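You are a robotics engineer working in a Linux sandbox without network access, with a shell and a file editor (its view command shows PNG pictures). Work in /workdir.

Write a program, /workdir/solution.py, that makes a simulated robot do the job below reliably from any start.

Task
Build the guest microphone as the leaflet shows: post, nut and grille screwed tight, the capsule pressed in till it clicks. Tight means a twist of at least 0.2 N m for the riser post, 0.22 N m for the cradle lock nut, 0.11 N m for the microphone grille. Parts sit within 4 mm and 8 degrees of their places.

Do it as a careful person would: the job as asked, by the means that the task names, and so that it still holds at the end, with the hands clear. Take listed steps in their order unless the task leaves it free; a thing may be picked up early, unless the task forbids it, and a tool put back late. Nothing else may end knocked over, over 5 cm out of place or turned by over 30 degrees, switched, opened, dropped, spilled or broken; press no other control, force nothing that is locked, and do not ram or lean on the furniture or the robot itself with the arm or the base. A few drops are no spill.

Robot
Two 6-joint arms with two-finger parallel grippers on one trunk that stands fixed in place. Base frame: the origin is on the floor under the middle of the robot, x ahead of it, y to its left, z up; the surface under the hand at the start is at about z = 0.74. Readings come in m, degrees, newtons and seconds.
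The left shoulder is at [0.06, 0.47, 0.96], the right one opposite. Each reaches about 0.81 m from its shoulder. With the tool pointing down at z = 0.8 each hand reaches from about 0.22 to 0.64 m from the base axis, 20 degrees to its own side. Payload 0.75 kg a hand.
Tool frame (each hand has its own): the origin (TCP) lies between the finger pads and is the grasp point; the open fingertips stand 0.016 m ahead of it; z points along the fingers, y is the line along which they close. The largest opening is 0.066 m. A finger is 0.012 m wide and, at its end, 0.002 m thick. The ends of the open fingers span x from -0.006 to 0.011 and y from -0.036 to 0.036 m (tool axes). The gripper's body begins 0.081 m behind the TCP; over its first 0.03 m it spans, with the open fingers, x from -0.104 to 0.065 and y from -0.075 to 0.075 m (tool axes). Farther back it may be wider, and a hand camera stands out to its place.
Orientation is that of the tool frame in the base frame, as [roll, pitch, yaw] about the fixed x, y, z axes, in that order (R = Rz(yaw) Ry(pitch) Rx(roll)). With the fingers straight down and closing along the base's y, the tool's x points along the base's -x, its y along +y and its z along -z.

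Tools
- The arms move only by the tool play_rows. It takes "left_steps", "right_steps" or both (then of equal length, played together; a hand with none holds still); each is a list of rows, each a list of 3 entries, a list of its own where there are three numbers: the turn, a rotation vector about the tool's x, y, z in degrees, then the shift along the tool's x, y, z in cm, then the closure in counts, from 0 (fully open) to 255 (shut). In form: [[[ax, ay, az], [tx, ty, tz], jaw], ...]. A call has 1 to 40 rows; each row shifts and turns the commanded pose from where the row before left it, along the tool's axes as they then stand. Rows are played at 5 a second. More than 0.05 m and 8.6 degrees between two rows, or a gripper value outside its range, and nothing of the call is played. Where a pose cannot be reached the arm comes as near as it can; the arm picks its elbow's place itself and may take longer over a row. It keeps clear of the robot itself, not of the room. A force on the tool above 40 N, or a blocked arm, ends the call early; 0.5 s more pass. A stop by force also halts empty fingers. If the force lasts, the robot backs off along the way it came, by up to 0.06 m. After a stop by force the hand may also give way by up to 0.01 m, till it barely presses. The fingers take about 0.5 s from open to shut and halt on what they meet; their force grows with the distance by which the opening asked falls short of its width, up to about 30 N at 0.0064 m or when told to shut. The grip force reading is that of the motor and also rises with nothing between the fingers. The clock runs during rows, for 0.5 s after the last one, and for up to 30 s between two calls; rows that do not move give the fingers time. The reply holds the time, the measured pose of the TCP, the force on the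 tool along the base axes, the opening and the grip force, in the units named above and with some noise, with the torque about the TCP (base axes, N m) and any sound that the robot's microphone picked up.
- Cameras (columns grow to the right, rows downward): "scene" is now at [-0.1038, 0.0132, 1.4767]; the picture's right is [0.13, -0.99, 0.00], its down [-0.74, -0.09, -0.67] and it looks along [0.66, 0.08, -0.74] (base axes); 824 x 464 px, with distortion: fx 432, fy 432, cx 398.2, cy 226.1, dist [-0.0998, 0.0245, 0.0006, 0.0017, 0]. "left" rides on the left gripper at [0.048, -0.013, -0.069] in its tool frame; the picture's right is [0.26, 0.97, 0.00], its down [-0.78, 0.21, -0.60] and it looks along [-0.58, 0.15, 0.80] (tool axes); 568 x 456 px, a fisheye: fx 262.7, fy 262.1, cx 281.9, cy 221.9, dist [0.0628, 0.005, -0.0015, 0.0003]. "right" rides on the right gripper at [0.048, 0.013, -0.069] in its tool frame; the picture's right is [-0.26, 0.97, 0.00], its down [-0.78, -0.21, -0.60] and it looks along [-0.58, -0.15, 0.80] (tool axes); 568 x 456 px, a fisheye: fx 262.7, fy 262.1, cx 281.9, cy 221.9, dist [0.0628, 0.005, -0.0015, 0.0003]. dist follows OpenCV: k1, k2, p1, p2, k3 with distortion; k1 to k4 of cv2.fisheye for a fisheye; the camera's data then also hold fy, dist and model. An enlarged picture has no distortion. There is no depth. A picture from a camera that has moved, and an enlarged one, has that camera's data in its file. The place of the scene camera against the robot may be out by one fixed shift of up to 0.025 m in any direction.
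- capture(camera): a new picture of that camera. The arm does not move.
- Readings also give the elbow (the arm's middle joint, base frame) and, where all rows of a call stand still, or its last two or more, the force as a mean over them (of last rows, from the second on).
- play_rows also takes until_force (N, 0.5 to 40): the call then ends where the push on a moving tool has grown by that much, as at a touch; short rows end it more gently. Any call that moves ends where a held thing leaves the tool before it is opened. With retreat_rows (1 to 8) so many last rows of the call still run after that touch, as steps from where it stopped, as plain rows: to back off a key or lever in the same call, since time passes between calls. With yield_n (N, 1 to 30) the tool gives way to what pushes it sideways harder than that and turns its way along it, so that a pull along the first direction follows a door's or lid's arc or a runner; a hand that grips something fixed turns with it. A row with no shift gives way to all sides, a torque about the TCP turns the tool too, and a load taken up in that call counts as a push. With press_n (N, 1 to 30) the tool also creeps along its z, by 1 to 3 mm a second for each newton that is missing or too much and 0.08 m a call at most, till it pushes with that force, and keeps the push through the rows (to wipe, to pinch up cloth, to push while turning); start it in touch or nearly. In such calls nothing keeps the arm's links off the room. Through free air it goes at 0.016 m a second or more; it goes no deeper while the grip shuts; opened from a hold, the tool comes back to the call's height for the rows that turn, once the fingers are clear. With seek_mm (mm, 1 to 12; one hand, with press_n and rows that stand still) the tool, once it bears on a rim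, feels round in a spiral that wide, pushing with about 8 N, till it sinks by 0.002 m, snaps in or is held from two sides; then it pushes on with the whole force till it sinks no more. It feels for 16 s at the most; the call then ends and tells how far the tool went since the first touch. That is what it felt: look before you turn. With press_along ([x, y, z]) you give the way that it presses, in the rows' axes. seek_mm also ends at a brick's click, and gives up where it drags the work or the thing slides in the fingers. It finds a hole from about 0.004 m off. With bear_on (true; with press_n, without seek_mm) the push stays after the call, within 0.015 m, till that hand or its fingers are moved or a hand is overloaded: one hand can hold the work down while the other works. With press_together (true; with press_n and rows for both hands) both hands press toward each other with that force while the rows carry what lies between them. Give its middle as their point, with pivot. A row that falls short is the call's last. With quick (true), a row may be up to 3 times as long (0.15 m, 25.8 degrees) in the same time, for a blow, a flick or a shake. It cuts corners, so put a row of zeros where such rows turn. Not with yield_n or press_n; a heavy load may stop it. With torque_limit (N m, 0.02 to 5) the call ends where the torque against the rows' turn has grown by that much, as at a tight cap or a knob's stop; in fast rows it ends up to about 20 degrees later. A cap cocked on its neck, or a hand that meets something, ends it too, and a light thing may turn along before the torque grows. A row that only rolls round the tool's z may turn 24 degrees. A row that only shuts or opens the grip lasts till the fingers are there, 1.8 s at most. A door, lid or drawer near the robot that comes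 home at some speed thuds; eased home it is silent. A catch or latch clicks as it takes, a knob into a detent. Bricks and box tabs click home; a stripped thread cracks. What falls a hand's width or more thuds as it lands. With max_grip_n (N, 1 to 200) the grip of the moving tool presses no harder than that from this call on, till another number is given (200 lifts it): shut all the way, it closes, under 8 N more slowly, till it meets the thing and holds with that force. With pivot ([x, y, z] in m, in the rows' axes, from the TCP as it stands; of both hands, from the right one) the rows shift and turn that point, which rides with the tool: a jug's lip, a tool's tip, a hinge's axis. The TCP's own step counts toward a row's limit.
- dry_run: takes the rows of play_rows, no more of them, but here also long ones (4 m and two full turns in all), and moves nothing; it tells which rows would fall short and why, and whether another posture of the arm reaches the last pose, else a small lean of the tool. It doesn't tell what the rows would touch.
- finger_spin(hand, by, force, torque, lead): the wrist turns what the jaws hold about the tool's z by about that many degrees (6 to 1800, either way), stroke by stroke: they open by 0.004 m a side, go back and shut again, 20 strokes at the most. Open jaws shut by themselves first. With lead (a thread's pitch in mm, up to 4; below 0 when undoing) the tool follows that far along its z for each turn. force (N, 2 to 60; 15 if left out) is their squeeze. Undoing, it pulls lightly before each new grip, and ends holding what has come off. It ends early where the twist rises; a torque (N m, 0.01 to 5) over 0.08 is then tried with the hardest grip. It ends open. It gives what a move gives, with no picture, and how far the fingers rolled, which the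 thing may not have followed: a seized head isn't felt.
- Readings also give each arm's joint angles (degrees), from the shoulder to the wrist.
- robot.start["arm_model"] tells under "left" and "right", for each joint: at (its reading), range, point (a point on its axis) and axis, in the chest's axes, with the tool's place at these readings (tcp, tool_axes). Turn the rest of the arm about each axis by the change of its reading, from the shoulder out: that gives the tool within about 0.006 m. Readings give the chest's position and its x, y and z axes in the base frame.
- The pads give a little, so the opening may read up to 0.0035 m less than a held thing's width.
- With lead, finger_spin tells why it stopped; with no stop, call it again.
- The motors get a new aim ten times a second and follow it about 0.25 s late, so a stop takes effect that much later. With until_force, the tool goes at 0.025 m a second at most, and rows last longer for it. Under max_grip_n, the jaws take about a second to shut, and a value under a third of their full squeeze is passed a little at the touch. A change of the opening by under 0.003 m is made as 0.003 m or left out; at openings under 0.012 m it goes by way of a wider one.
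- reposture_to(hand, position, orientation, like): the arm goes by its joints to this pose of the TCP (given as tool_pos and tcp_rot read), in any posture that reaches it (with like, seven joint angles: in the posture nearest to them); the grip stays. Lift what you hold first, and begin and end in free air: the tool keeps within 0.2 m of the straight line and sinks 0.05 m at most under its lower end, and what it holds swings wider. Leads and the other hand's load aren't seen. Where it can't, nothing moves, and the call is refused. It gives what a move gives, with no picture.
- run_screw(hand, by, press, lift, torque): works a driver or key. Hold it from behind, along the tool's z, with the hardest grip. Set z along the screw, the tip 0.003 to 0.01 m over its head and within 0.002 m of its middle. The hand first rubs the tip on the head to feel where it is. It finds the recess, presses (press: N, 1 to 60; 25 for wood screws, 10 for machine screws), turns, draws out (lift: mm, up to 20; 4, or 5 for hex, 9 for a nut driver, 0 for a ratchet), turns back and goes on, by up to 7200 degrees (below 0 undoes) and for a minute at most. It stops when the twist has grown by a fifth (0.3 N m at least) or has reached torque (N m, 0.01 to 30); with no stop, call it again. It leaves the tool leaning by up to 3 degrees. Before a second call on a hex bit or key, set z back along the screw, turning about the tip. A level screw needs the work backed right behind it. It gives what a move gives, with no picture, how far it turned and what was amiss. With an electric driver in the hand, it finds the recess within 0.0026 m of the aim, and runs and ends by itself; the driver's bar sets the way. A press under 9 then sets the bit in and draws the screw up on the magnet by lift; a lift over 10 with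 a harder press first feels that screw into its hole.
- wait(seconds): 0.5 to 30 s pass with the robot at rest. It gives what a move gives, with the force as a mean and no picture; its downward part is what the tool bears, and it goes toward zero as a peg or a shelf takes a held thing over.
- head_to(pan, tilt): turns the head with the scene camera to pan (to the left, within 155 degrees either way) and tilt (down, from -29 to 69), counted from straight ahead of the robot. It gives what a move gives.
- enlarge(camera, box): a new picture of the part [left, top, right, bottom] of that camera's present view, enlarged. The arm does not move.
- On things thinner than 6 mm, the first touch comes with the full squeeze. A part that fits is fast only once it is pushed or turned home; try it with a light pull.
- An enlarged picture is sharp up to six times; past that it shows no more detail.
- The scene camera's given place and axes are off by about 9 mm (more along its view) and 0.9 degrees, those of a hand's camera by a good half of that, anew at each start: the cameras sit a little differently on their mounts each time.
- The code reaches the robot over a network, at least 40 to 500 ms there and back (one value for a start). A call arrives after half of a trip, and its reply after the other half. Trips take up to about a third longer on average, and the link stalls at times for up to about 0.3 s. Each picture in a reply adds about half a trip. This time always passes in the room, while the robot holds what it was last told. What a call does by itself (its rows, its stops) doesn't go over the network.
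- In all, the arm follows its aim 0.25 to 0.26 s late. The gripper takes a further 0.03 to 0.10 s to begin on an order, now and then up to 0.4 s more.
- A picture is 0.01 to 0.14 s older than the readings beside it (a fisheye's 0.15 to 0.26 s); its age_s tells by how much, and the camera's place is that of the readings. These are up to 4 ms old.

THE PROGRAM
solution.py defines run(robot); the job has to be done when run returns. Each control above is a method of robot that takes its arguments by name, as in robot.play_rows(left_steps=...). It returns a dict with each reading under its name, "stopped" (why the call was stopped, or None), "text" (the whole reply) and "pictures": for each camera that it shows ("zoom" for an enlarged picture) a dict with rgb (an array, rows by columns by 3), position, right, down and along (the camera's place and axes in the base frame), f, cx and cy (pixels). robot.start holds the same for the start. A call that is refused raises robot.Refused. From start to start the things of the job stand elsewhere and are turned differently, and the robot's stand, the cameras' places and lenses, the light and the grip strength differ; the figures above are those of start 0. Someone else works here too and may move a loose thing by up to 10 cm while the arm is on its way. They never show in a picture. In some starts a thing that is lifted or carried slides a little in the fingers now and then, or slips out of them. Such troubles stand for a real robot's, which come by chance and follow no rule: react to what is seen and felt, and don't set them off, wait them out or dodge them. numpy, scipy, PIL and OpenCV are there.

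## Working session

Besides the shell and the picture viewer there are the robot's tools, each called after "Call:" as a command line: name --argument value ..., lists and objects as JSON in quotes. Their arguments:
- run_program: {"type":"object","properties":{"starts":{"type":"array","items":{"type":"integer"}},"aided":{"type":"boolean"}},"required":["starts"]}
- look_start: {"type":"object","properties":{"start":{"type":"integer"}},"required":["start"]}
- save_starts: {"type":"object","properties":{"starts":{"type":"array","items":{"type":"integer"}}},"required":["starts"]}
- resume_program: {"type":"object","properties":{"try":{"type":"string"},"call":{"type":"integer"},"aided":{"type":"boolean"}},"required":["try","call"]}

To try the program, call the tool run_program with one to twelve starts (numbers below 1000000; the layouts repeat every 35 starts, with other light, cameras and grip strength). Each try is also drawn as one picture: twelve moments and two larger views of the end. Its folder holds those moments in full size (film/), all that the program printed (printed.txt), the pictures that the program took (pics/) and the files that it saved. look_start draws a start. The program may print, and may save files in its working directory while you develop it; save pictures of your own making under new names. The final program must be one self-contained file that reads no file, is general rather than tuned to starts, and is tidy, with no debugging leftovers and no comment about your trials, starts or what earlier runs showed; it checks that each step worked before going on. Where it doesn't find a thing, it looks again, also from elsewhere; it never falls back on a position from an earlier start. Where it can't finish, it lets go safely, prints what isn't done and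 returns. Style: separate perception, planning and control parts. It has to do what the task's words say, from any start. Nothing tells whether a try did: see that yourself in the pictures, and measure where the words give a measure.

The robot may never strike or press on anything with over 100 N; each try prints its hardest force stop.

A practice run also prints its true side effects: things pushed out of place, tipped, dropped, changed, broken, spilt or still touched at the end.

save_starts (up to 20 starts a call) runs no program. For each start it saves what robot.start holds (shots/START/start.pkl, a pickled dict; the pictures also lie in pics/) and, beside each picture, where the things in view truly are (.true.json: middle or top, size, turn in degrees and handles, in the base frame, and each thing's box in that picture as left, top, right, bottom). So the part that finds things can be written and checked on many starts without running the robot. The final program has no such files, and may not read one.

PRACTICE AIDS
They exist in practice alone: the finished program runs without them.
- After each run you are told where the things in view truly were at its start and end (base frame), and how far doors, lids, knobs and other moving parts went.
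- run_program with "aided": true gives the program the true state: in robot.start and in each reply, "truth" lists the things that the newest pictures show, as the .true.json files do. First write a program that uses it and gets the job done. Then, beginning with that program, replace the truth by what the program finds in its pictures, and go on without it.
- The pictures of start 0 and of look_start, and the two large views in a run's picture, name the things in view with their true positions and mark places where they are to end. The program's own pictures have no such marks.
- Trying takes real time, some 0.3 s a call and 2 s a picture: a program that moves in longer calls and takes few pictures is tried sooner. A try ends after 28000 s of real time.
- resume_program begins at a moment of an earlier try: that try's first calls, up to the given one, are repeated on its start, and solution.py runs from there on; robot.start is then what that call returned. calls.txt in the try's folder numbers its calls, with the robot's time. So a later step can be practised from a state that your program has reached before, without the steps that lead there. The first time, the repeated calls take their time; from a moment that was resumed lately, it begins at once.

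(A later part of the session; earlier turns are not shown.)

```bash
cd /workdir; ls dev; wc -l dev/src/*.py; cat dev/mock.py; cat dev/cov.py; cat dev/hx.py; cat dev/wrapper.py
```

```text
P.json
__pycache__
a43.py
b43.py
ba0.py
ba1.py
ba_005_start1.pkl
ba_005_start19.pkl
ba_005_start4.pkl
ba_006_start1.pkl
ba_006_start18.pkl
ba_006_start2.pkl
cov.py
cov2.py
dv.py
e1.py
e2.py
e3.py
ed.py
err.pkl
err.py
err2.py
ex.py
f0.pkl
f0.py
f1.py
f2.py
hx.py
log
mock.py
o1
o2
see
shapes0.py
show1.py
src
src_042
src_043
src_old
t1.py
t10.py
t2.py
t3.py
t4.py
t5.py
t6.py
t7.py
t8.py
t9.py
t_cap.py
t_cl.py
t_hold.py
v
wrapper.py
xl.py
    39 dev/src/a_head.py
   293 dev/src/b_geometry.py
   389 dev/src/c_models.py
   238 dev/src/d_vision.py
    96 dev/src/e_calibration.py
   104 dev/src/f_finder.py
   164 dev/src/g_sight.py
    89 dev/src/h_paths.py
   188 dev/src/i_grasps.py
   147 dev/src/j_postures.py
   215 dev/src/k_arm.py
   325 dev/src/l_skills.py
   283 dev/src/m_fitter.py
   131 dev/src/n_job.py
  2701 total
"""kinematic mock: exercises the code paths and the planners"""
import sys,pickle,time,traceback,numpy as np
import dv
from dv import M
globals().update({k:v for k,v in M.__dict__.items() if not k.startswith('__')})
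np.set_printoptions(precision=2,suppress=True,linewidth=200)
F0=pickle.load(open('f0.pkl','rb'))
class Fake:
    class Refused(Exception): pass
    def __init__(s):
        s.pose={h:tool_pose(h,tool_joints(h,leaning([0.30,0.42*SIDES[h],1.07],0,0))) for h in SIDES}; s.gap={h:.066 for h in SIDES}; s.t=0; s.n=0; s.width=0; s.start=s.reply(); s.text=''
    def reply(s):
        r=dict(text=getattr(s,'text',''),stopped=None)
        for h,p in s.pose.items(): r.update({h+'_tool_pos':p[:3,3],h+'_tcp_rot':Rotation.from_matrix(p[:3,:3]).as_euler('xyz',degrees=True),h+'_finger_gap':s.gap[h],h+'_finger_force':0,h+'_ft_force':[0,0,0],h+'_moment':[0,0,0]})
        return r
    def play_rows(s,**k):
        s.n+=1
        for h in SIDES:
            for v,t,j in k.get(h+'_steps',()):
                assert np.linalg.norm(v)<8.6 and np.linalg.norm(t)<5
                s.pose[h]=s.pose[h]@make_pose(np.array(t)/100,rot_vec(v)); s.gap[h]=max(.066*(1-j/255),s.width if k.get('max_grip_n',200)<200 else min(s.gap[h],s.width)); s.t+=.2
        s.t+=.8; return s.reply()
M.Arm.PLAY=np.zeros(6)
def brief(x): return f'{x.arm.hand[0]}{x.lean}/{angle_between((x.stand.pose@x.pose)[:3,2],-UP):.0f}c{x.cost:.1f}'
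def go(start):
    R=Fake(); J=Job(R); log=[]
    T=pickle.load(open(f'/workdir/runs/031_start{start}/data.pkl','rb'))['truth']
    W=J.sight.world=World(np.r_[T['board']['centre'][:2],.75]); W.put('foot',make_pose(np.r_[T['foot']['centre'][:2],.75]))
    for n in PARTS: W.put(n,[x[2] for x in F0[n] if x[0]==start][0])
    J.prepare=lambda:None; J.sight.locate=lambda a:None; J.sight.examine=lambda *a,**k:.8; J.review=lambda:None
    def wrapm(name,pre=None,post=None):
        f=getattr(J,name)
        def g(*a,**k):
            if pre: pre(*a)
            r=f(*a,**k)
            if post: post(r,*a)
            return r
        setattr(J,name,g)
    def w(x): R.width=x
    wrapm('grasp',lambda g:(w(g.grip.width*(not g.grip.pinch)),log.append(g.stand.name+':'+brief(g))),lambda r,g: r or log.append('NOGRASP'))
    wrapm('insert',lambda g,goal:log.append('>'+brief(g))); wrapm('set_down',lambda g:log.append(f'>side{g.stand.pose[2,2]:.0f}'+brief(g)))
    wrapm('hold_barrel',lambda:w(.0244))
    def meas(a,n): W[n].pose=W.on_seat(n,max(J.height(n)-.0012,0))
    wrapm('measure',None,lambda r,a,n:meas(a,n))
    wrapm('take_orbit',lambda n,g,*a:w(g.width),lambda o,n,g,*a:log.append(f'orb{o.arm.hand[0]}{o.lean}/{o.span:.0f}e{min(j[2] for j in o.arc(J.on_axis(n,g.heights[0]),o.first,o.last)):.0f}'))
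    J.tug=lambda *a,f=J.tug:(f(*a)[0],True,False)
    M.Arm.torque=lambda a,p:-R.n*.05*a.steadying; M.Arm.twist=lambda a,p:.3
    def tight(n,*a,f=J.tighten):
        f(n,*a)
        if n=='nut' and not hasattr(J,'once'): J.once=1; W['cradle'].pose=turned(W['cradle'].pose,rot_z(-25),W['cradle'].place)
    J.tighten=tight
    wrapm('take_to_swivel',None,lambda r,*a:log.append('sw'+brief(r[0])))
    def bi(n,f=W.build_in):
        f(n)
        if n=='cradle': W[n].pose=turned(W[n].pose,rot_z(-12),W[n].place)
        if n=='grille': W['flag'].pose=turned(W['flag'].pose,rot_z(20),W['flag'].place)
        log.append('\n ')
    W.build_in=bi
    ph=J.press_home
    def press_home(n):
        if PARTS[n].slides: W[n].pose=W.on_seat(n,.008)
        ph(n)
    J.press_home=press_home
    t=time.process_time()
    try: J.assemble(); J.stand_down()
    except Exception: log.append(traceback.format_exc()[-250:])
    print('==',start,f'sim {R.t:.0f} calls {R.n} cpu {time.process_time()-t:.0f}\n ',' '.join(log).replace('\n  ','| '),flush=True)
for s in sys.argv[1:]: go(int(s))
"""coverage of the planner on random poses"""
import sys,pickle,time,numpy as np
import dv
from dv import M
globals().update({k:v for k,v in M.__dict__.items() if not k.startswith('__')})
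np.set_printoptions(precision=2,suppress=True,linewidth=200)
src=open('mock.py').read(); exec(src[src.index('F0='):src.index('def go(')])
def scene(start,name):
    J=Job(Fake()); T=pickle.load(open(f'/workdir/runs/031_start{start}/data.pkl','rb'))['truth']
    W=J.sight.world=World(np.r_[T['board']['centre'][:2],.75]); W.put('foot',make_pose(np.r_[T['foot']['centre'][:2],.75]))
    for n in PARTS: W.put(n,[x[2] for x in F0[n] if x[0]==start][0])
    for n in PARTS:
        if n==name: break
        W[n].pose=W.seat(n); W.build_in(n)
    return J
STARTS=sorted({x[0] for x in F0['post']})
def sample(name,seed):
    r=np.random.default_rng(seed); J=scene(r.choice(STARTS),name); W=J.world
    rests=resting_poses(name); k=r.integers(len(rests))
    while True:
        at=np.array([r.uniform(max(.27,W['board'].place[0]-.19),min(.70,W['board'].place[0]+.22)),W['board'].place[1]+r.uniform(-.43,.43),0]); 
        if abs(W.outside(at))<.012: continue
        at[2]=W.ground(at); pose=make_pose(at,rot_z(r.uniform(0,360)))@rests[k]; c=apply(pose,SHAPES[name].cloud)
        if (c[:,2]-W.ground(c)).min()>-.001 and all(o.shape.distance(apply(inverse(o.pose),c)).min()>.004 for o in W.others('board',name)): break
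    W.put(name,pose); return J,k
def plan(J,name):
    rooms=J.rooms(name); W=J.world
    start=Stand(J.rooms(),name,W[name].pose,HOVER); seat=Stand(rooms,name,W.seat(name),PARTS[name].clear+.012,final=True)
    if not any(start.grasp(h,k) for h in SIDES for k in grasp_kinds(GRIPS[name],name!='cradle')): return 'nograsp'
    return plan_move(start,[seat],side_stands(W,rooms,name)) or 'noplan'
if __name__=='__main__':
  for name in sys.argv[2:]:
    out=[]; t=time.time(); ok=end=0; N=int(sys.argv[1])
    for seed in range(N):
        J,k=sample(name,seed); g=plan(J,name); b=J.world[name]
        if isinstance(g,str):
            near=min((o.shape.distance(apply(inverse(o.pose),apply(b.pose,b.shape.cloud))).min(),o.name) for o in J.world.others('board',name))
            out.append(f'  s{seed} {g} tilt{angle_between(b.axis,UP):.0f} {b.middle[:2]} d{min(np.linalg.norm((b.middle-shoulder(h))[:2]) for h in SIDES):.2f} out{J.world.outside(b.middle)*1e3:.0f} {near[1]} {near[0]*1e3:.0f}')
        else: ok+=1; end+=g[0].grip.endwise
    print(name,f'{ok}/{N} endwise {end} {time.time()-t:.0f}s',*out,sep='\n',flush=True)
"""dev harness: logging proxy, checkpoints, overlays"""
import sys,os,glob,pickle,time,io,numpy as np,cv2,traceback,functools
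os.environ['OPENBLAS_NUM_THREADS']='1'
import dv
from dv import M,SHORT,draw,grid
sys.modules['M']=M
globals().update({k:v for k,v in M.__dict__.items() if not k.startswith('__')})
np.set_printoptions(precision=2,suppress=True,linewidth=220)
F=None; DEPTH=[0]; G={}; K=[0]
def p(*a):
    global F
    if F is None: F=open('dbg.txt','w')
    print(' '*DEPTH[0]+' '.join(str(x) for x in a),file=F,flush=True)
def extra(r): return [l for l in r['text'].split('\n') if l and not l.startswith(('time_s','left_','right_','chest','head pan','left joints','right joints','truth','stops so far'))]
class Proxy:
    def __init__(s,robot): s.robot=robot; s.start=robot.start; s.Refused=robot.Refused; s.n=0; s.last=robot.start; s.truth={}; s.note(robot.start); G['R']=s
    def note(s,r):
        for t in r.get('truth') or []:
            if t['name'] in SHORT: s.truth[SHORT[t['name']]]=t
        if 'time_s' in r: s.last=r
    def __getattr__(s,n):
        def f(**k):
            r=getattr(s.robot,n)(**k); s.n+=1; s.note(r); s.r=r
            if n not in('capture','enlarge','head_to') and extra(r): p('#',s.n,n,extra(r))
            return r
        return f
def tables(): return {'shape':M.SHAPES}
class Pk(pickle.Pickler):
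    def persistent_id(s,o):
        if isinstance(o,Proxy): return ('robot',)
        if isinstance(o,M.Shape):
            for n,v in M.SHAPES.items():
                if v is o: return ('shape',n)
def checkpoint(job,label,light=False):
    R=G['R']; r=R.wait(seconds=0.5); hidden={k:job.__dict__.pop(k) for k in ('prepare','build') if k in job.__dict__}
    for v in [job.sight.overview,*job.sight.wholes.values()]: v.edge_maps={}
    with open(f'ck_{R.n}_{r["time_s"]:.1f}.pkl','wb') as f: Pk(f).dump((R.n,r['left_tool_pos'],r['right_tool_pos'],job))
    job.__dict__.update(hidden)
    p('== checkpoint',label,'call',R.n,'t',r['time_s'])
def restore(R):
    t=R.start['time_s']
    if t<1: return None
    class U(pickle.Unpickler):
        def persistent_load(s,i): return R if i[0]=='robot' else M.SHAPES[i[1]]
    c=[]
    for f in glob.glob('/workdir/runs/*/ck_*.pkl'):
        if int(f.split('/')[3][:3])>31 and abs(float(f[:-4].split('_')[-1])-t)<30:
            n,l,r,state=U(open(f,'rb')).load(); d=np.linalg.norm(np.r_[l,r]-np.r_[R.start['left_tool_pos'],R.start['right_tool_pos']])
            c.append((d*1e4+abs(float(f[:-4].split('_')[-1])-t)/10,f,n,state))
    if not c: return None
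    d,f,R.n,state=min(c,key=lambda c:c[0]); p('restored',f,round(d,1)); G['job']=state
    for a in state.arms.values(): a.__dict__.setdefault('failures',M.Counter()); a.__dict__.setdefault('steadying',False)
    if not hasattr(state,'link'):
        L=state.link=state.sight.link=M.Link.__new__(M.Link); L.robot,L.sounds,L.arms=R,[],state.arms
        for a in L.arms.values(): a.link=L
    return state
def shot(name,views,bodies,blockers=(),scale=1):
    K[0]+=1; cv2.imwrite(f'o{K[0]:03d}_{name}.jpg',grid([draw(v,bodies,blockers,scale) for v in views],len(views)),[1,85]); return f'o{K[0]:03d}'
def mm(v): return np.round(np.asarray(v)*1e3,1)
def tw(a,b): return np.round(M.twist_between(a,b)*[1e3,1e3,1e3,1,1,1],1)
def terr(n):
    """estimate minus truth"""
    R,W=G['R'],G['job'].world
    if n not in R.truth or n not in W or 'board' not in R.truth: return ''
    t=R.truth[n]; off=(W['board'].place-np.array(R.truth['board']['centre']))*[1,1,0]; b=W[n]
    return f"err {np.round((b.middle-off-t['centre'])*1e3).astype(int)} tilt {angle_between(b.axis,UP):.0f}/{t['tilt']} yaw {t['yaw']:.0f}"
def tru(*names):
    T=G['R'].truth
    return ' '.join(f"{n}:{np.round((np.array(T[n]['centre'])-(np.array(T['foot']['centre'])*[1,1,0]+[0,0,.75])*(n!='foot'))*1e3).astype(int)}y{T[n]['yaw']:.0f}t{T[n]['tilt']}" for n in names if n in T)
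def yaws(*names):
    T=G['R'].truth
    return ('%d,%d '%tuple(np.round(np.array(T['foot']['centre'][:2])*1e3)) if 'foot' in T else '')+' '.join(f"{n[0]}{T[n]['yaw']:.0f}" for n in names if n in T)
def mis(n):
    W=G['job'].world
    if n not in PARTS or PARTS[n].base not in W or n not in W: return ''
    m=W.misfit(n); return f'misfit s{m[0]*1e3:.1f} h{m[1]*1e3:.1f} t{m[2]:.1f} y{m[3]:.1f}' if m[0]<.03 else ''
def brief(x):
    if isinstance(x,M.Arm): return x.hand
    if isinstance(x,M.Body): return x.name
    if isinstance(x,M.Grasp): return f'<{x.arm.hand} {x.stand.name} final={x.stand.final} lean {angle_between((x.stand.pose@x.pose)[:3,2],-UP):.0f} cam {(x.stand.pose@x.pose)[2,0]:.1f} h{mm(apply(x.pose,GRIP_POINT))[2]} c{x.cost:.1f} {x.arm.model.joints(x.stand.pose@x.pose).round().astype(int)}>'
    if isinstance(x,M.Orbit): return f'<orbit {x.arm.hand} lean {x.lean} {x.first:.0f}..{x.last:.0f}>'
    if isinstance(x,(str,bool,np.bool_,int)) or x is None: return str(x)
    if isinstance(x,float): return f'{x:.4g}'
    if isinstance(x,tuple): return ' '.join(map(brief,x))
    return ''
def trace(cls,name,after=None,before=True):
    get=lambda: getattr(cls,name); f=get()
    @functools.wraps(f)
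    def g(*a,**k):
        t=time.process_time()
        if before: p(name,*filter(None,map(brief,a[(cls is not M and not isinstance(a[0],M.Arm)):])),f'[{G["R"].n} t{G["R"].last["time_s"]:.0f}]')
        DEPTH[0]+=1
        try: r=f(*a,**k)
        except M.Trouble as e: 
            if not getattr(e,'seen',0): p('!!',type(e).__name__,e); e.seen=1
            raise
        finally: DEPTH[0]-=1
        if after:
            s=after(r,*a,**k)
            if s: p((' -> ' if before else name+' ')+s+(f' cpu{time.process_time()-t:.0f}' if time.process_time()-t>3 else ''))
        return r
    setattr(cls,name,g)
VIEWS=[]
def install(level=1):
    fit0=M.fit
    def fit1(views,*a,**k): VIEWS[:]=views; return fit0(views,*a,**k)
    M.fit=fit1
    up0=M.Arm.update
    def up1(s,keep_load=False):
        if keep_load and 'pending' not in G:
            S=G['job'].sight; G['pending']=[draw(v,S.world.others('board')+[b for a in S.arms.values() for b in a.bodies()[:2]],S.blockers(),1) for v in VIEWS]
        if keep_load: G.setdefault('eye',[]).append(f'{s.hand[0]}{np.abs(tw(s.eye.pose,s.model.pose(s.joints)@s.model.camera)).reshape(2,3).max(1)}')
        return up0(s,keep_load)
    M.Arm.update=up1
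    def ex(r,S,arm,body,*a,**k):
        K[0]+=1; cv2.imwrite(f'o{K[0]:03d}_{body.name}.jpg',grid(G.pop('pending'),2),[1,85]); eye=G.pop('eye')
        return f'o{K[0]:03d} {body.name} {r:.2f} {terr(body.name)} {mis(body.name)}'+(f' eye {eye}' if level>1 else '')
    trace(M.Sight,'examine',ex,False)
    q0=M.quality
    def q1(*a): G['q']=q0(*a); return G['q']
    M.quality=q1
    def loc(r,S,arm):
        if r is None or level>2: return f"{arm.hand} {G['q']:.2f} "+shot('loc',VIEWS,S.world.others()+arm.bodies()[:2],S.blockers())
        return f"{arm.hand} {G['q']:.2f} {tw(r.mount.pose,arm.eye.pose)}" if level>1 else None
    trace(M.Sight,'locate',loc,False)
    trace(M.Sight,'find_camera',lambda r,S,a:f'{r:.2f} {mm(a.model.camera[:3,3])}',False)
    trace(M.Sight,'seek',lambda r,S,views,body,*a: body.name,False)
    trace(M.Sight,'survey',lambda r,S,names,*a: ' '.join(n+(' missing' if n not in S.world else '' if level<2 else ' '+terr(n)) for n in names) or None,False)
    trace(M,'plan_move',lambda r,*a: brief(r),False)
    trace(M,'plan_orbit',lambda r,*a: brief(r),False)
    for n in ('find','move','recover','run_down','tighten','swivel','press','set_down','insert','put_back','hold_barrel','review','loosen','find_at_seat'): trace(M.Job,n)
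    trace(M.Job,'grasp',lambda r,J,g: f'{r} gap {g.arm.gap*1e3:.1f} sq {g.arm.squeeze}',False)
    trace(M.Arm,'lower',lambda r,a,pose,h0,h1,st,pt: f'{h0*1e3:.1f}..{h1*1e3:.1f} got {r*1e3:.1f} s{a.miss(pose,pt)[0]*1e3:.1f} F{a.force[2]:.0f}' if h0-h1>.0035 else None,False)
    if level>1:
        trace(M.Arm,'settle',lambda r,a,pose,*x,**k: f'{r} {tw(pose,a.pose)}' if not r or level>2 else None,False)
    fo0=M.Arm.follow
    def fo(a,path,*x,**k):
        j0,b0=a.joints.copy(),a.bias.copy(); fo0(a,path,*x,**k)
        with open('follow.txt','a') as f: print(int(a.hand=='left'),int(a.held is not None),int(k.get('push',0)),*np.round(np.r_[j0,path[-1],a.aim,a.side,b0,a.joints,a.force,a.moment],3),file=f)
    M.Arm.follow=fo
    press0=M.Job.press
    def press(J,name,*x):
        g0=M.Arm.glide; log=[]
        def g(a,pose,*y,**k):
            g0(a,pose,*y,**k)
            if 'push' in k: log.append(f'{mm(apply(a.pose,FINGERTIP)-J.world.seat(name)[:3,3])}F{a.force[2]:.0f}'.replace('  ',' '))
        M.Arm.glide=g
        try: return press0(J,name,*x)
        finally: M.Arm.glide=g0; p('pressed',*log,tru('foot',name))
    M.Job.press=press
    tug0=M.Job.tug
    def tug(J,orbit,point,heading,push):
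        a=orbit.arm; f0=a.follow; log=[f'{heading:.0f}:',f'{a.gap*1e3:.1f}']
        def f(*x,**k):
            f0(*x,**k); log.append(f'{a.gap*1e3:.1f}/{a.twist(point)*100:.0f}')
        a.follow=f; r=None
        try: r=tug0(J,orbit,point,heading,push)
        finally: del a.follow; p('tug',*log,r and 'F'*int(r[1])+'C'*int(r[2]),f'h{(apply(a.pose,GRIP_POINT)-point)[2]*1e3:.1f}',yaws('foot','post','cradle','nut'))
        return r
    M.Job.tug=tug
    wring0=M.Job.wring
    def wring(J,name):
        log=[]; t0=M.Arm.twist
        def t(a,point):
            r=t0(a,point); log.append(f'{r*100:.0f}/{-J.other(a).torque(point)*100:.0f}'); return r
        M.Arm.twist=t; p('wring',yaws('foot','post','cradle','nut','barrel','grille'))
        try: wring0(J,name)
        finally: M.Arm.twist=t0; p('wrung',*log,yaws('foot','post','cradle','nut','barrel','grille'))
    M.Job.wring=wring
    bi0=M.World.build_in
    def bi(W,n):
        p('**',n,mis(n),tru('foot',n)); bi0(W,n); checkpoint(G['job'],n,True)
    M.World.build_in=bi
    fe0=M.Arm.feel
    def fe(a,pose,rim,pt):
        h0=a.miss(pose,pt)[1]; n0=G['R'].n; r=fe0(a,pose,rim,pt)
        if G['R'].n>n0: p(f'feel {h0*1e3:.1f} -> {r*1e3:.1f} in {G["R"].n-n0} F{a.force}',tru('foot',a.held.name))
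        return r
    M.Arm.feel=fe
def begin(robot,level=1):
    R=Proxy(robot); install(level); job=restore(R)
    if job is None: job=G['job']=M.Job(R); return job,True
    return job,False
import sys; sys.path.insert(0,'/workdir/dev')
from hx import *
def run(robot):
    job,fresh=begin(robot,1)
    M.PATIENCE=2900
    M.print=lambda *a:(p('>>',*a),print(*a))
    w0=time.time(); c0=M.Link.call
    class Cap(Exception): pass
    def call(L,*a,**k):
        if time.time()-w0>6600: raise Cap()
        return c0(L,*a,**k)
    M.Link.call=call
    if not fresh:
        job.prepare=lambda:job.link.call('wait',seconds=.5)
        b0=job.build; job.build=lambda n: n in job.world.built or b0(n)
    try:
        try: job.assemble()
        except Trouble as t: p('GIVE UP',t)
        job.stand_down()
    except Cap: p('WALL CAP')
    except Exception: p(traceback.format_exc()[-900:])
    p('END t',G['R'].last['time_s'],'cpu',round(time.process_time()),'wall',round(time.time()-w0),tru('foot',*PARTS))
```

```bash
cd /workdir/dev; export OPENBLAS_NUM_THREADS=1; sed -i "s/wrapm('insert',lambda g,goal:/wrapm('insert',lambda g:/" mock.py; (timeout 500 python mock.py 0 4 10 > m1.txt 2>&1 &) ; (timeout 500 python mock.py 3 13 16 > m2.txt 2>&1 &); cat src/a_head.py src/l_skills.py
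```

```text
"""Builds the guest microphone with two arms and three cameras.

The file has five parts: geometry, the models of the parts and of the robot,
perception, planning and control. The job itself comes last.

Lengths are in metres and angles in degrees, save the drawings of the parts,
which are in millimetres. The frame of all world poses is the base frame as
pinned to the parts board, whose top is the plane z = BOARD_Z.
"""
import contextlib
import copy
import heapq
import itertools
from collections import Counter
from functools import cache, cached_property

import cv2
import numpy as np
from scipy.spatial import ConvexHull, cKDTree
from scipy.spatial.transform import Rotation

cv2.setNumThreads(1)



class Trouble(Exception):
    """A step has not worked."""


class Slip(Trouble):
    """What a hand held has left it."""


class Cramped(Trouble):
    """No hand has room at a place."""

    def __init__(self, message, place):
        super().__init__(message)
        self.place = place


# =============================================================================
# Control: looking about, and moving parts
# =============================================================================

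def seat_level(name):
    """The belief that shows a part to be at its seat. The bare stud of the post looks much like the nut."""
    return 0.52 if name == "nut" else 0.42


class Mover:
    """Finds parts and moves them with either arm, while the other one watches."""

    def __init__(self, robot):
        self.link = Link(robot)
        self.arms, self.sight = self.link.arms, Sight(self.link)
        self.tried, self.put_aside = set(), set()

    @property
    def world(self):
        return self.sight.world

    def missing(self):
        return [name for name in TINTS if name not in self.world]

    def other(self, arm):
        return next(each for each in self.arms.values() if each is not arm)

    def room(self, arm, *left_out, watched=False):
        """An arm's obstacles, with the other arm as it stands or as it will stand when it watches."""
        other = self.other(arm)
        things = [body for body in self.world.others(*left_out) if body is not arm.held]
        joints = watch_joints(other, self.world) if watched and not other.steadying else None
        return Room(self.world, arm, things + other.bodies(joints))

    def rooms(self, *left_out):
        return {hand: self.room(arm, *left_out, watched=True) for hand, arm in self.arms.items() if not arm.steadying}

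    def travel(self, arm, joints):
        if abs(arm.joints - joints).max() > 3:
            load = Body("load", arm.held.shape, arm.in_hand) if arm.held else None
            arm.follow(self.room(arm).route(arm.joints, joints, arm.opening, load), rest=2)
        else:
            arm.follow([joints], learn=0.7, rest=2)

    def stand_by(self, arm):
        joints = watch_joints(arm, self.world)
        if abs(arm.joints - joints).max() > 4 and not arm.steadying:
            arm.open(rest=0)
            self.travel(arm, joints)
            self.sight.locate(arm)

    def approach(self, arm, pose, opening, *left_out):
        """Brings the open hand to the pose from which it slides straight in to a grasp."""
        arm.open(opening, rest=0)
        self.travel(arm, arm.model.joints(way_out(self.room(arm, *left_out), pose, opening)))

    def let_go(self, arm, opening):
        arm.relax()
        arm.open(opening)
        arm.drop()
        arm.steadying = False
        arm.glide(way_out(self.room(arm), arm.pose, opening), rest=2, learn=0.5)

    def prepare(self):
        """Finds the board and what lies on it, and how the hands and their cameras truly stand."""
        for arm in self.arms.values():
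            arm.follow([park_joints(arm)])
        views = self.sight.find_board()
        for level in (SURE, LIKELY):
            self.sight.survey(self.missing(), views, level)
        views = [view for arm in self.arms.values() for view in self.calibrate(arm) if view]
        self.sight.survey(self.missing(), views, SURE)

    def calibrate(self, arm):
        """Lets a hand's camera look at the fingers, and at the board from several places. Returns its views."""
        views, mounted = [], False
        for joints in vantages(arm):
            self.travel(arm, joints)
            mounted = mounted or self.sight.find_camera(arm) > LIKELY
            if mounted:
                views.append(self.sight.locate(arm))
        if len(arm.model.sightings) < 4:
            raise Trouble(f"the {arm.hand} camera does not make out the fingers and the board")
        self.travel(arm, park_joints(arm))
        return views

    def find(self, name):
        """Looks for a thing at its seat, from where the hands are, from the head, and then from all over the board."""
        if name in self.tried and self.find_at_seat(name):
            return
        for views in self.lookouts():
            self.sight.survey([name], views, LIKELY if views[0].mount is self.sight.overview.mount else 0.56)
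            if name in self.world:
                return
        raise Trouble(f"the {name} is not found")

    def find_at_seat(self, name):
        for arm in self.arms.values():
            self.stand_by(arm)
        self.world.put(name, self.world.seat(name))
        heights = [self.world.on_seat(name, share * PARTS[name].guide) for share in (0.5, 1)]
        best = self.sight.examine(self.arms["left"], self.world[name], spread(2, 3), spread([4, 4, 6], 9), True, heights)
        if best < seat_level(name) + 0.08 or self.world.sunken(name):
            self.world.forget(name)
        return name in self.world

    def lookouts(self):
        views = list(filter(None, map(self.sight.locate, self.arms.values())))
        if views:
            yield views
        for arm in self.arms.values():
            self.travel(arm, park_joints(arm))
        yield self.sight.halves()
        for arm in self.arms.values():
            arm.open(rest=0)
            for joints in vantages(arm):
                if self.room(arm).clearance(joints, FULL_GAP) > 0.02:
                    self.travel(arm, joints)
                    yield from ([view] for view in [self.sight.locate(arm)] if view)
            self.travel(arm, park_joints(arm))

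    def lift_for(self, name):
        """How far a part has to be lifted to be clear of all else."""
        if PARTS[name].base in self.world and self.world.misfit(name)[0] < 0.02:
            return max(PARTS[name].clear - self.world.misfit(name)[1] + 0.012, 0.02)
        return HOVER

    def stand_of(self, name):
        return Stand(self.rooms(), name, self.world[name].pose, self.lift_for(name))

    def move(self, name):
        """Takes a part to its seat, or, if no one grasp serves for that, a step nearer to it."""
        start, rooms = self.stand_of(name), self.rooms(name)
        seat = Stand(rooms, name, self.world.seat(name), PARTS[name].clear + 0.012, final=True)
        sides, kinds = side_stands(self.world, rooms, name), grasp_kinds(name, GRIPS, ODD_GRIPS)
        self.carry(name, plan_move(start, seat, sides, grasp_kinds(name, GRIPS)) or plan_move(start, seat, sides, kinds)
                   or plan_step(start, tipping_stands(self.world, rooms, name), kinds))

    def set_aside(self, name):
        """Moves a part to a free place that is easy to reach."""
        start, sides = self.stand_of(name), side_stands(self.world, self.rooms(name), name)
        self.carry(name, plan_step(start, sides, grasp_kinds(name, GRIPS))
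                   or plan_step(start, sides, grasp_kinds(name, GRIPS, ODD_GRIPS)))

    def forestall(self, name):
        """Sets a part aside if the growing microphone would shut it in. Tells whether there was no need."""
        if name not in self.world:
            self.find(name)
        kinds, costs = grasp_kinds(name, GRIPS, ODD_GRIPS), []
        for world in (self.world.foreseen(name), self.world):
            rooms = {hand: Room(world, arm, world.others()) for hand, arm in self.arms.items()}
            costs.append(Stand(rooms, name, world[name].pose).least_cost(kinds, 2.5))
            if costs[0] < 2.5:
                return True
        if costs[0] > costs[1] + 1:
            self.set_aside(name)
        return not costs[0] > costs[1] + 1

    def make_room(self, place):
        """Sets the loose part aside that is nearest to a place, but for the one that is right there."""
        spans = {name: np.linalg.norm((self.world[name].middle - place)[:2]) for name in self.world.loose()
                 if not self.world[name].carrier and name not in self.put_aside}
        near = sorted((name for name in spans if 0.015 < spans[name] < 0.2), key=spans.get)
        if near:
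            self.put_aside.add(near[0])
            self.set_aside(near[0])

    def carry(self, name, grasps):
        """Takes a part with the first of two grasps, and sets it where the second one has it."""
        if grasps is None:
            raise Cramped(f"no grasp of the {name} is free", self.world[name].middle)
        taken, placed = grasps
        arm = taken.arm
        try:
            if not self.grasp(taken):
                return
            arm.glide(shifted(arm.pose, taken.stand.rise * UP), learn=0.5)
            self.insert(placed) if placed.stand.final else self.set_down(placed)
        except Trouble as trouble:
            taken.shun()
            if arm.held and not isinstance(trouble, Slip):
                self.put_back(taken)
            raise
        self.let_go(arm, placed.opening)
        elsewhere = [self.world[name].pose]
        if placed.stand.final:
            self.world[name].pose = self.world.on_seat(name, PARTS[name].stop)
        self.check(arm, name, elsewhere)

    def check(self, arm, name, elsewhere=(), level=0.42):
        """Measures a part anew. It counts as lost if it is not seen about where it should be."""
        body, place = self.world[name], self.world[name].middle
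        flat = body.middle[2] < FOOT_Z + 0.04 and not self.world.over_foot(body.middle) and \
            abs(self.world.outside(body.middle)) > body.shape.radius
        if name in self.world.built:
            best = self.sight.examine(arm, body, self.world.play()[body], SWIVEL)
        elif flat and apply(body.pose, body.shape.corners)[:, 2].min() < BOARD_Z + 4 * MM:
            rest_on_ground(self.world, body, body.middle + UP)
            best = self.sight.examine(arm, body, spread([3, 3, 0.3], [2, 2, 4]), spread([9, 9, 0.3], [2, 2, 8]), False)
        else:
            best = self.sight.examine(arm, body, spread(2, 3), spread([4, 4, 6], 9), elsewhere=elsewhere)
        if best < level or self.world.sunken(name):
            self.world.forget(name)
            self.world.misses.append((name, place))
            raise Trouble(f"the {name} is not where it was thought to be")

    def grasp(self, grasp):
        """Closes a hand on a part. Tells whether it has, or has found the part too far off for this grasp."""
        arm, grip, body = grasp.arm, grasp.grip, self.world[grasp.stand.name]
        self.stand_by(self.other(arm))
        arm.open(grasp.opening, rest=0)
        planned = grasp.stand.pose @ grasp.pose
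        self.travel(arm, arm.model.joints(shifted(planned, grasp.stand.rise * UP)))
        self.check(arm, body.name)
        pose = body.pose @ grasp.pose
        off = twist_between(planned, pose)
        if np.linalg.norm(off[:3]) > 0.015 or np.linalg.norm(off[3:]) > 12 or self.world.engaged(body.name):
            return False
        if not reachable(arm, pose, 0.012) or self.room(arm).clearance(arm.model.joints(pose), grasp.opening, MM) < 0:
            return False
        arm.glide(shifted(pose, max(grasp.stand.rise - 0.01, 0.015) * UP), learn=0.8)
        arm.glide(shifted(pose, 6 * MM * UP), learn=0.6)
        arm.glide(shifted(pose, 1.5 * MM * UP), learn=0.4)
        if not arm.settle(shifted(pose, 0.4 * MM * UP), 1.2 * MM, 1.2 * MM, GRIP_POINT, 4) and \
                max(np.abs(arm.miss(pose, GRIP_POINT))) > 3 * MM:
            raise Trouble(f"the fingers do not get round the {body.name}")
        if grip.pinch:
            arm.open(grip.width - grip.pinch, 4)
        else:
            arm.shut(grip.force)
        if not grip.fits(arm.gap):
            raise Trouble(f"the fingers have not closed on the {body.name}")
        across = (apply(body.pose, apply(grasp.pose, GRIP_POINT)) - apply(arm.pose, GRIP_POINT)) @ arm.pose[:3, 1]
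        body.pose = shifted(body.pose, -across * arm.pose[:3, 1])
        arm.take(body)
        return True

    def check_load(self, arm, soft):
        """Measures how a part lies in the hand. A soft one is out of round there, and is borne out less well."""
        body, frame = arm.held, arm.pose @ make_pose(GRIP_POINT)
        near, wide = (spread_about(frame, body.place, deviation)
                      for deviation in (spread([2, 0.7, 2], [1.5, 3, 1.5]), spread([4, 0.7, 4], [2, 9, 2])))
        if self.sight.examine(arm, body, near, wide) < (0.4 if soft else 0.5):
            raise Trouble(f"the {body.name} is not seen in the hand")

    def reach_over(self, placed, goal, height):
        """Brings the load to a height over a goal, and returns the hand pose that sets it on the goal."""
        arm = placed.arm
        for _ in range(2):
            before = aligned(arm, goal() @ placed.pose, goal())
            self.travel(arm, arm.model.joints(shifted(before, (height + 0.024) * UP)))
            arm.glide(shifted(before, (height + 9 * MM) * UP), learn=0.7, rest=2)
            self.check_load(arm, placed.grip.soft)
            pose = aligned(arm, goal() @ placed.pose, goal())
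            joints = arm.model.joints(pose)
            if joint_margin(joints) < -2 or self.room(arm).clearance(joints, arm.gap, MM) < -2 * MM:
                raise Trouble(f"the {arm.held.name} has shifted too far in the hand")
            if np.linalg.norm(twist_between(before, pose)[:3]) < 6 * MM:
                break
        return pose

    def set_down(self, placed):
        """Sets the load down at a stand."""
        self.touch_down(placed.arm, self.reach_over(placed, lambda: placed.stand.pose, 0.01))

    def put_back(self, taken):
        """Sets the load down where it was taken from, as it now lies in the hand."""
        arm, pose = taken.arm, taken.stand.pose @ taken.pose
        lows = [apply(part, arm.held.shape.corners)[:, 2].min() for part in (taken.stand.pose, pose @ arm.in_hand)]
        pose = shifted(pose, max(lows[0] - lows[1], 0) * UP)
        if self.world.misfit(taken.stand.name)[0] < 0.02:
            arm.glide(shifted(arm.pose, self.lift_for(taken.stand.name) * UP), learn=0)
        self.travel(arm, arm.model.joints(shifted(pose, taken.stand.rise * UP)))
        self.touch_down(arm, pose)
        self.let_go(arm, taken.opening)

    def touch_down(self, arm, pose):
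        arm.settle(shifted(pose, 7 * MM * UP), 1.5 * MM, 2 * MM, GRIP_POINT, 3)
        arm.lower(pose, 6 * MM, -2 * MM, 2.7 * MM, GRIP_POINT)

    def insert(self, placed):
        """Lowers the load to its seat, or to the thread or the catch that holds it up."""
        arm, name = placed.arm, placed.stand.name
        part = PARTS[name]
        self.tried.add(name)
        top, inside = part.guide + 2.5 * MM, part.guide - 7.5 * MM
        for _ in range(4):
            pose = self.reach_over(placed, lambda: self.world.seat(name), part.clear)
            point = arm.in_hand[:3, 3]
            if part.guide < part.clear:
                arm.settle(shifted(pose, (part.clear + 3 * MM) * UP), MM, 1.5 * MM, point, 4)
            if part.slides:
                arm.settle(shifted(pose, (part.guide + 2 * MM) * UP), 0.6 * MM, 1.2 * MM, point, 12)
                return
            for _ in range(2):
                arm.settle(shifted(pose, top * UP), 0.5 * MM, 1.3 * MM, point)
                arm.lower(pose, top, inside, 2.5 * MM, point)
                if arm.feel(pose, part.guide, point) < part.guide - 3.5 * MM:
                    if arm.lower(pose, inside, min(part.stop, inside), 6 * MM, point) < part.stop + 6 * MM:
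                        arm.lower(pose, part.stop, part.stop - 3 * MM, 3 * MM, point)
                    return
                arm.glide(shifted(pose, (top + 3 * MM) * UP), learn=0)
            arm.glide(shifted(pose, (part.clear + 8 * MM) * UP), learn=0)
        raise Trouble(f"the {name} does not go in")

    def release(self, arm):
        """Lets go of whatever a hand holds, as low as there is room for, and backs off from what it is near."""
        room = self.room(arm)
        if arm.held:
            load, pose = Body("load", arm.held.shape, arm.in_hand), arm.pose
            while joint_margin(joints := arm.model.joints(shifted(pose, -4 * MM * UP))) > 0 and \
                    room.clearance(joints, arm.gap, MM, load) > 0:
                pose = shifted(pose, -4 * MM * UP)
            arm.glide(pose, learn=0)
        if arm.held or arm.steadying or room.clearance(arm.joints, arm.gap) < 0.015:
            self.let_go(arm, min(arm.gap + 0.012, FULL_GAP))

    def review(self):
        """Looks over the board from the head, and anew for whatever is no longer where it was."""
        for arm in self.arms.values():
            arm.open(rest=0)
            self.travel(arm, park_joints(arm))
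        self.sight.recheck(self.sight.halves())
```

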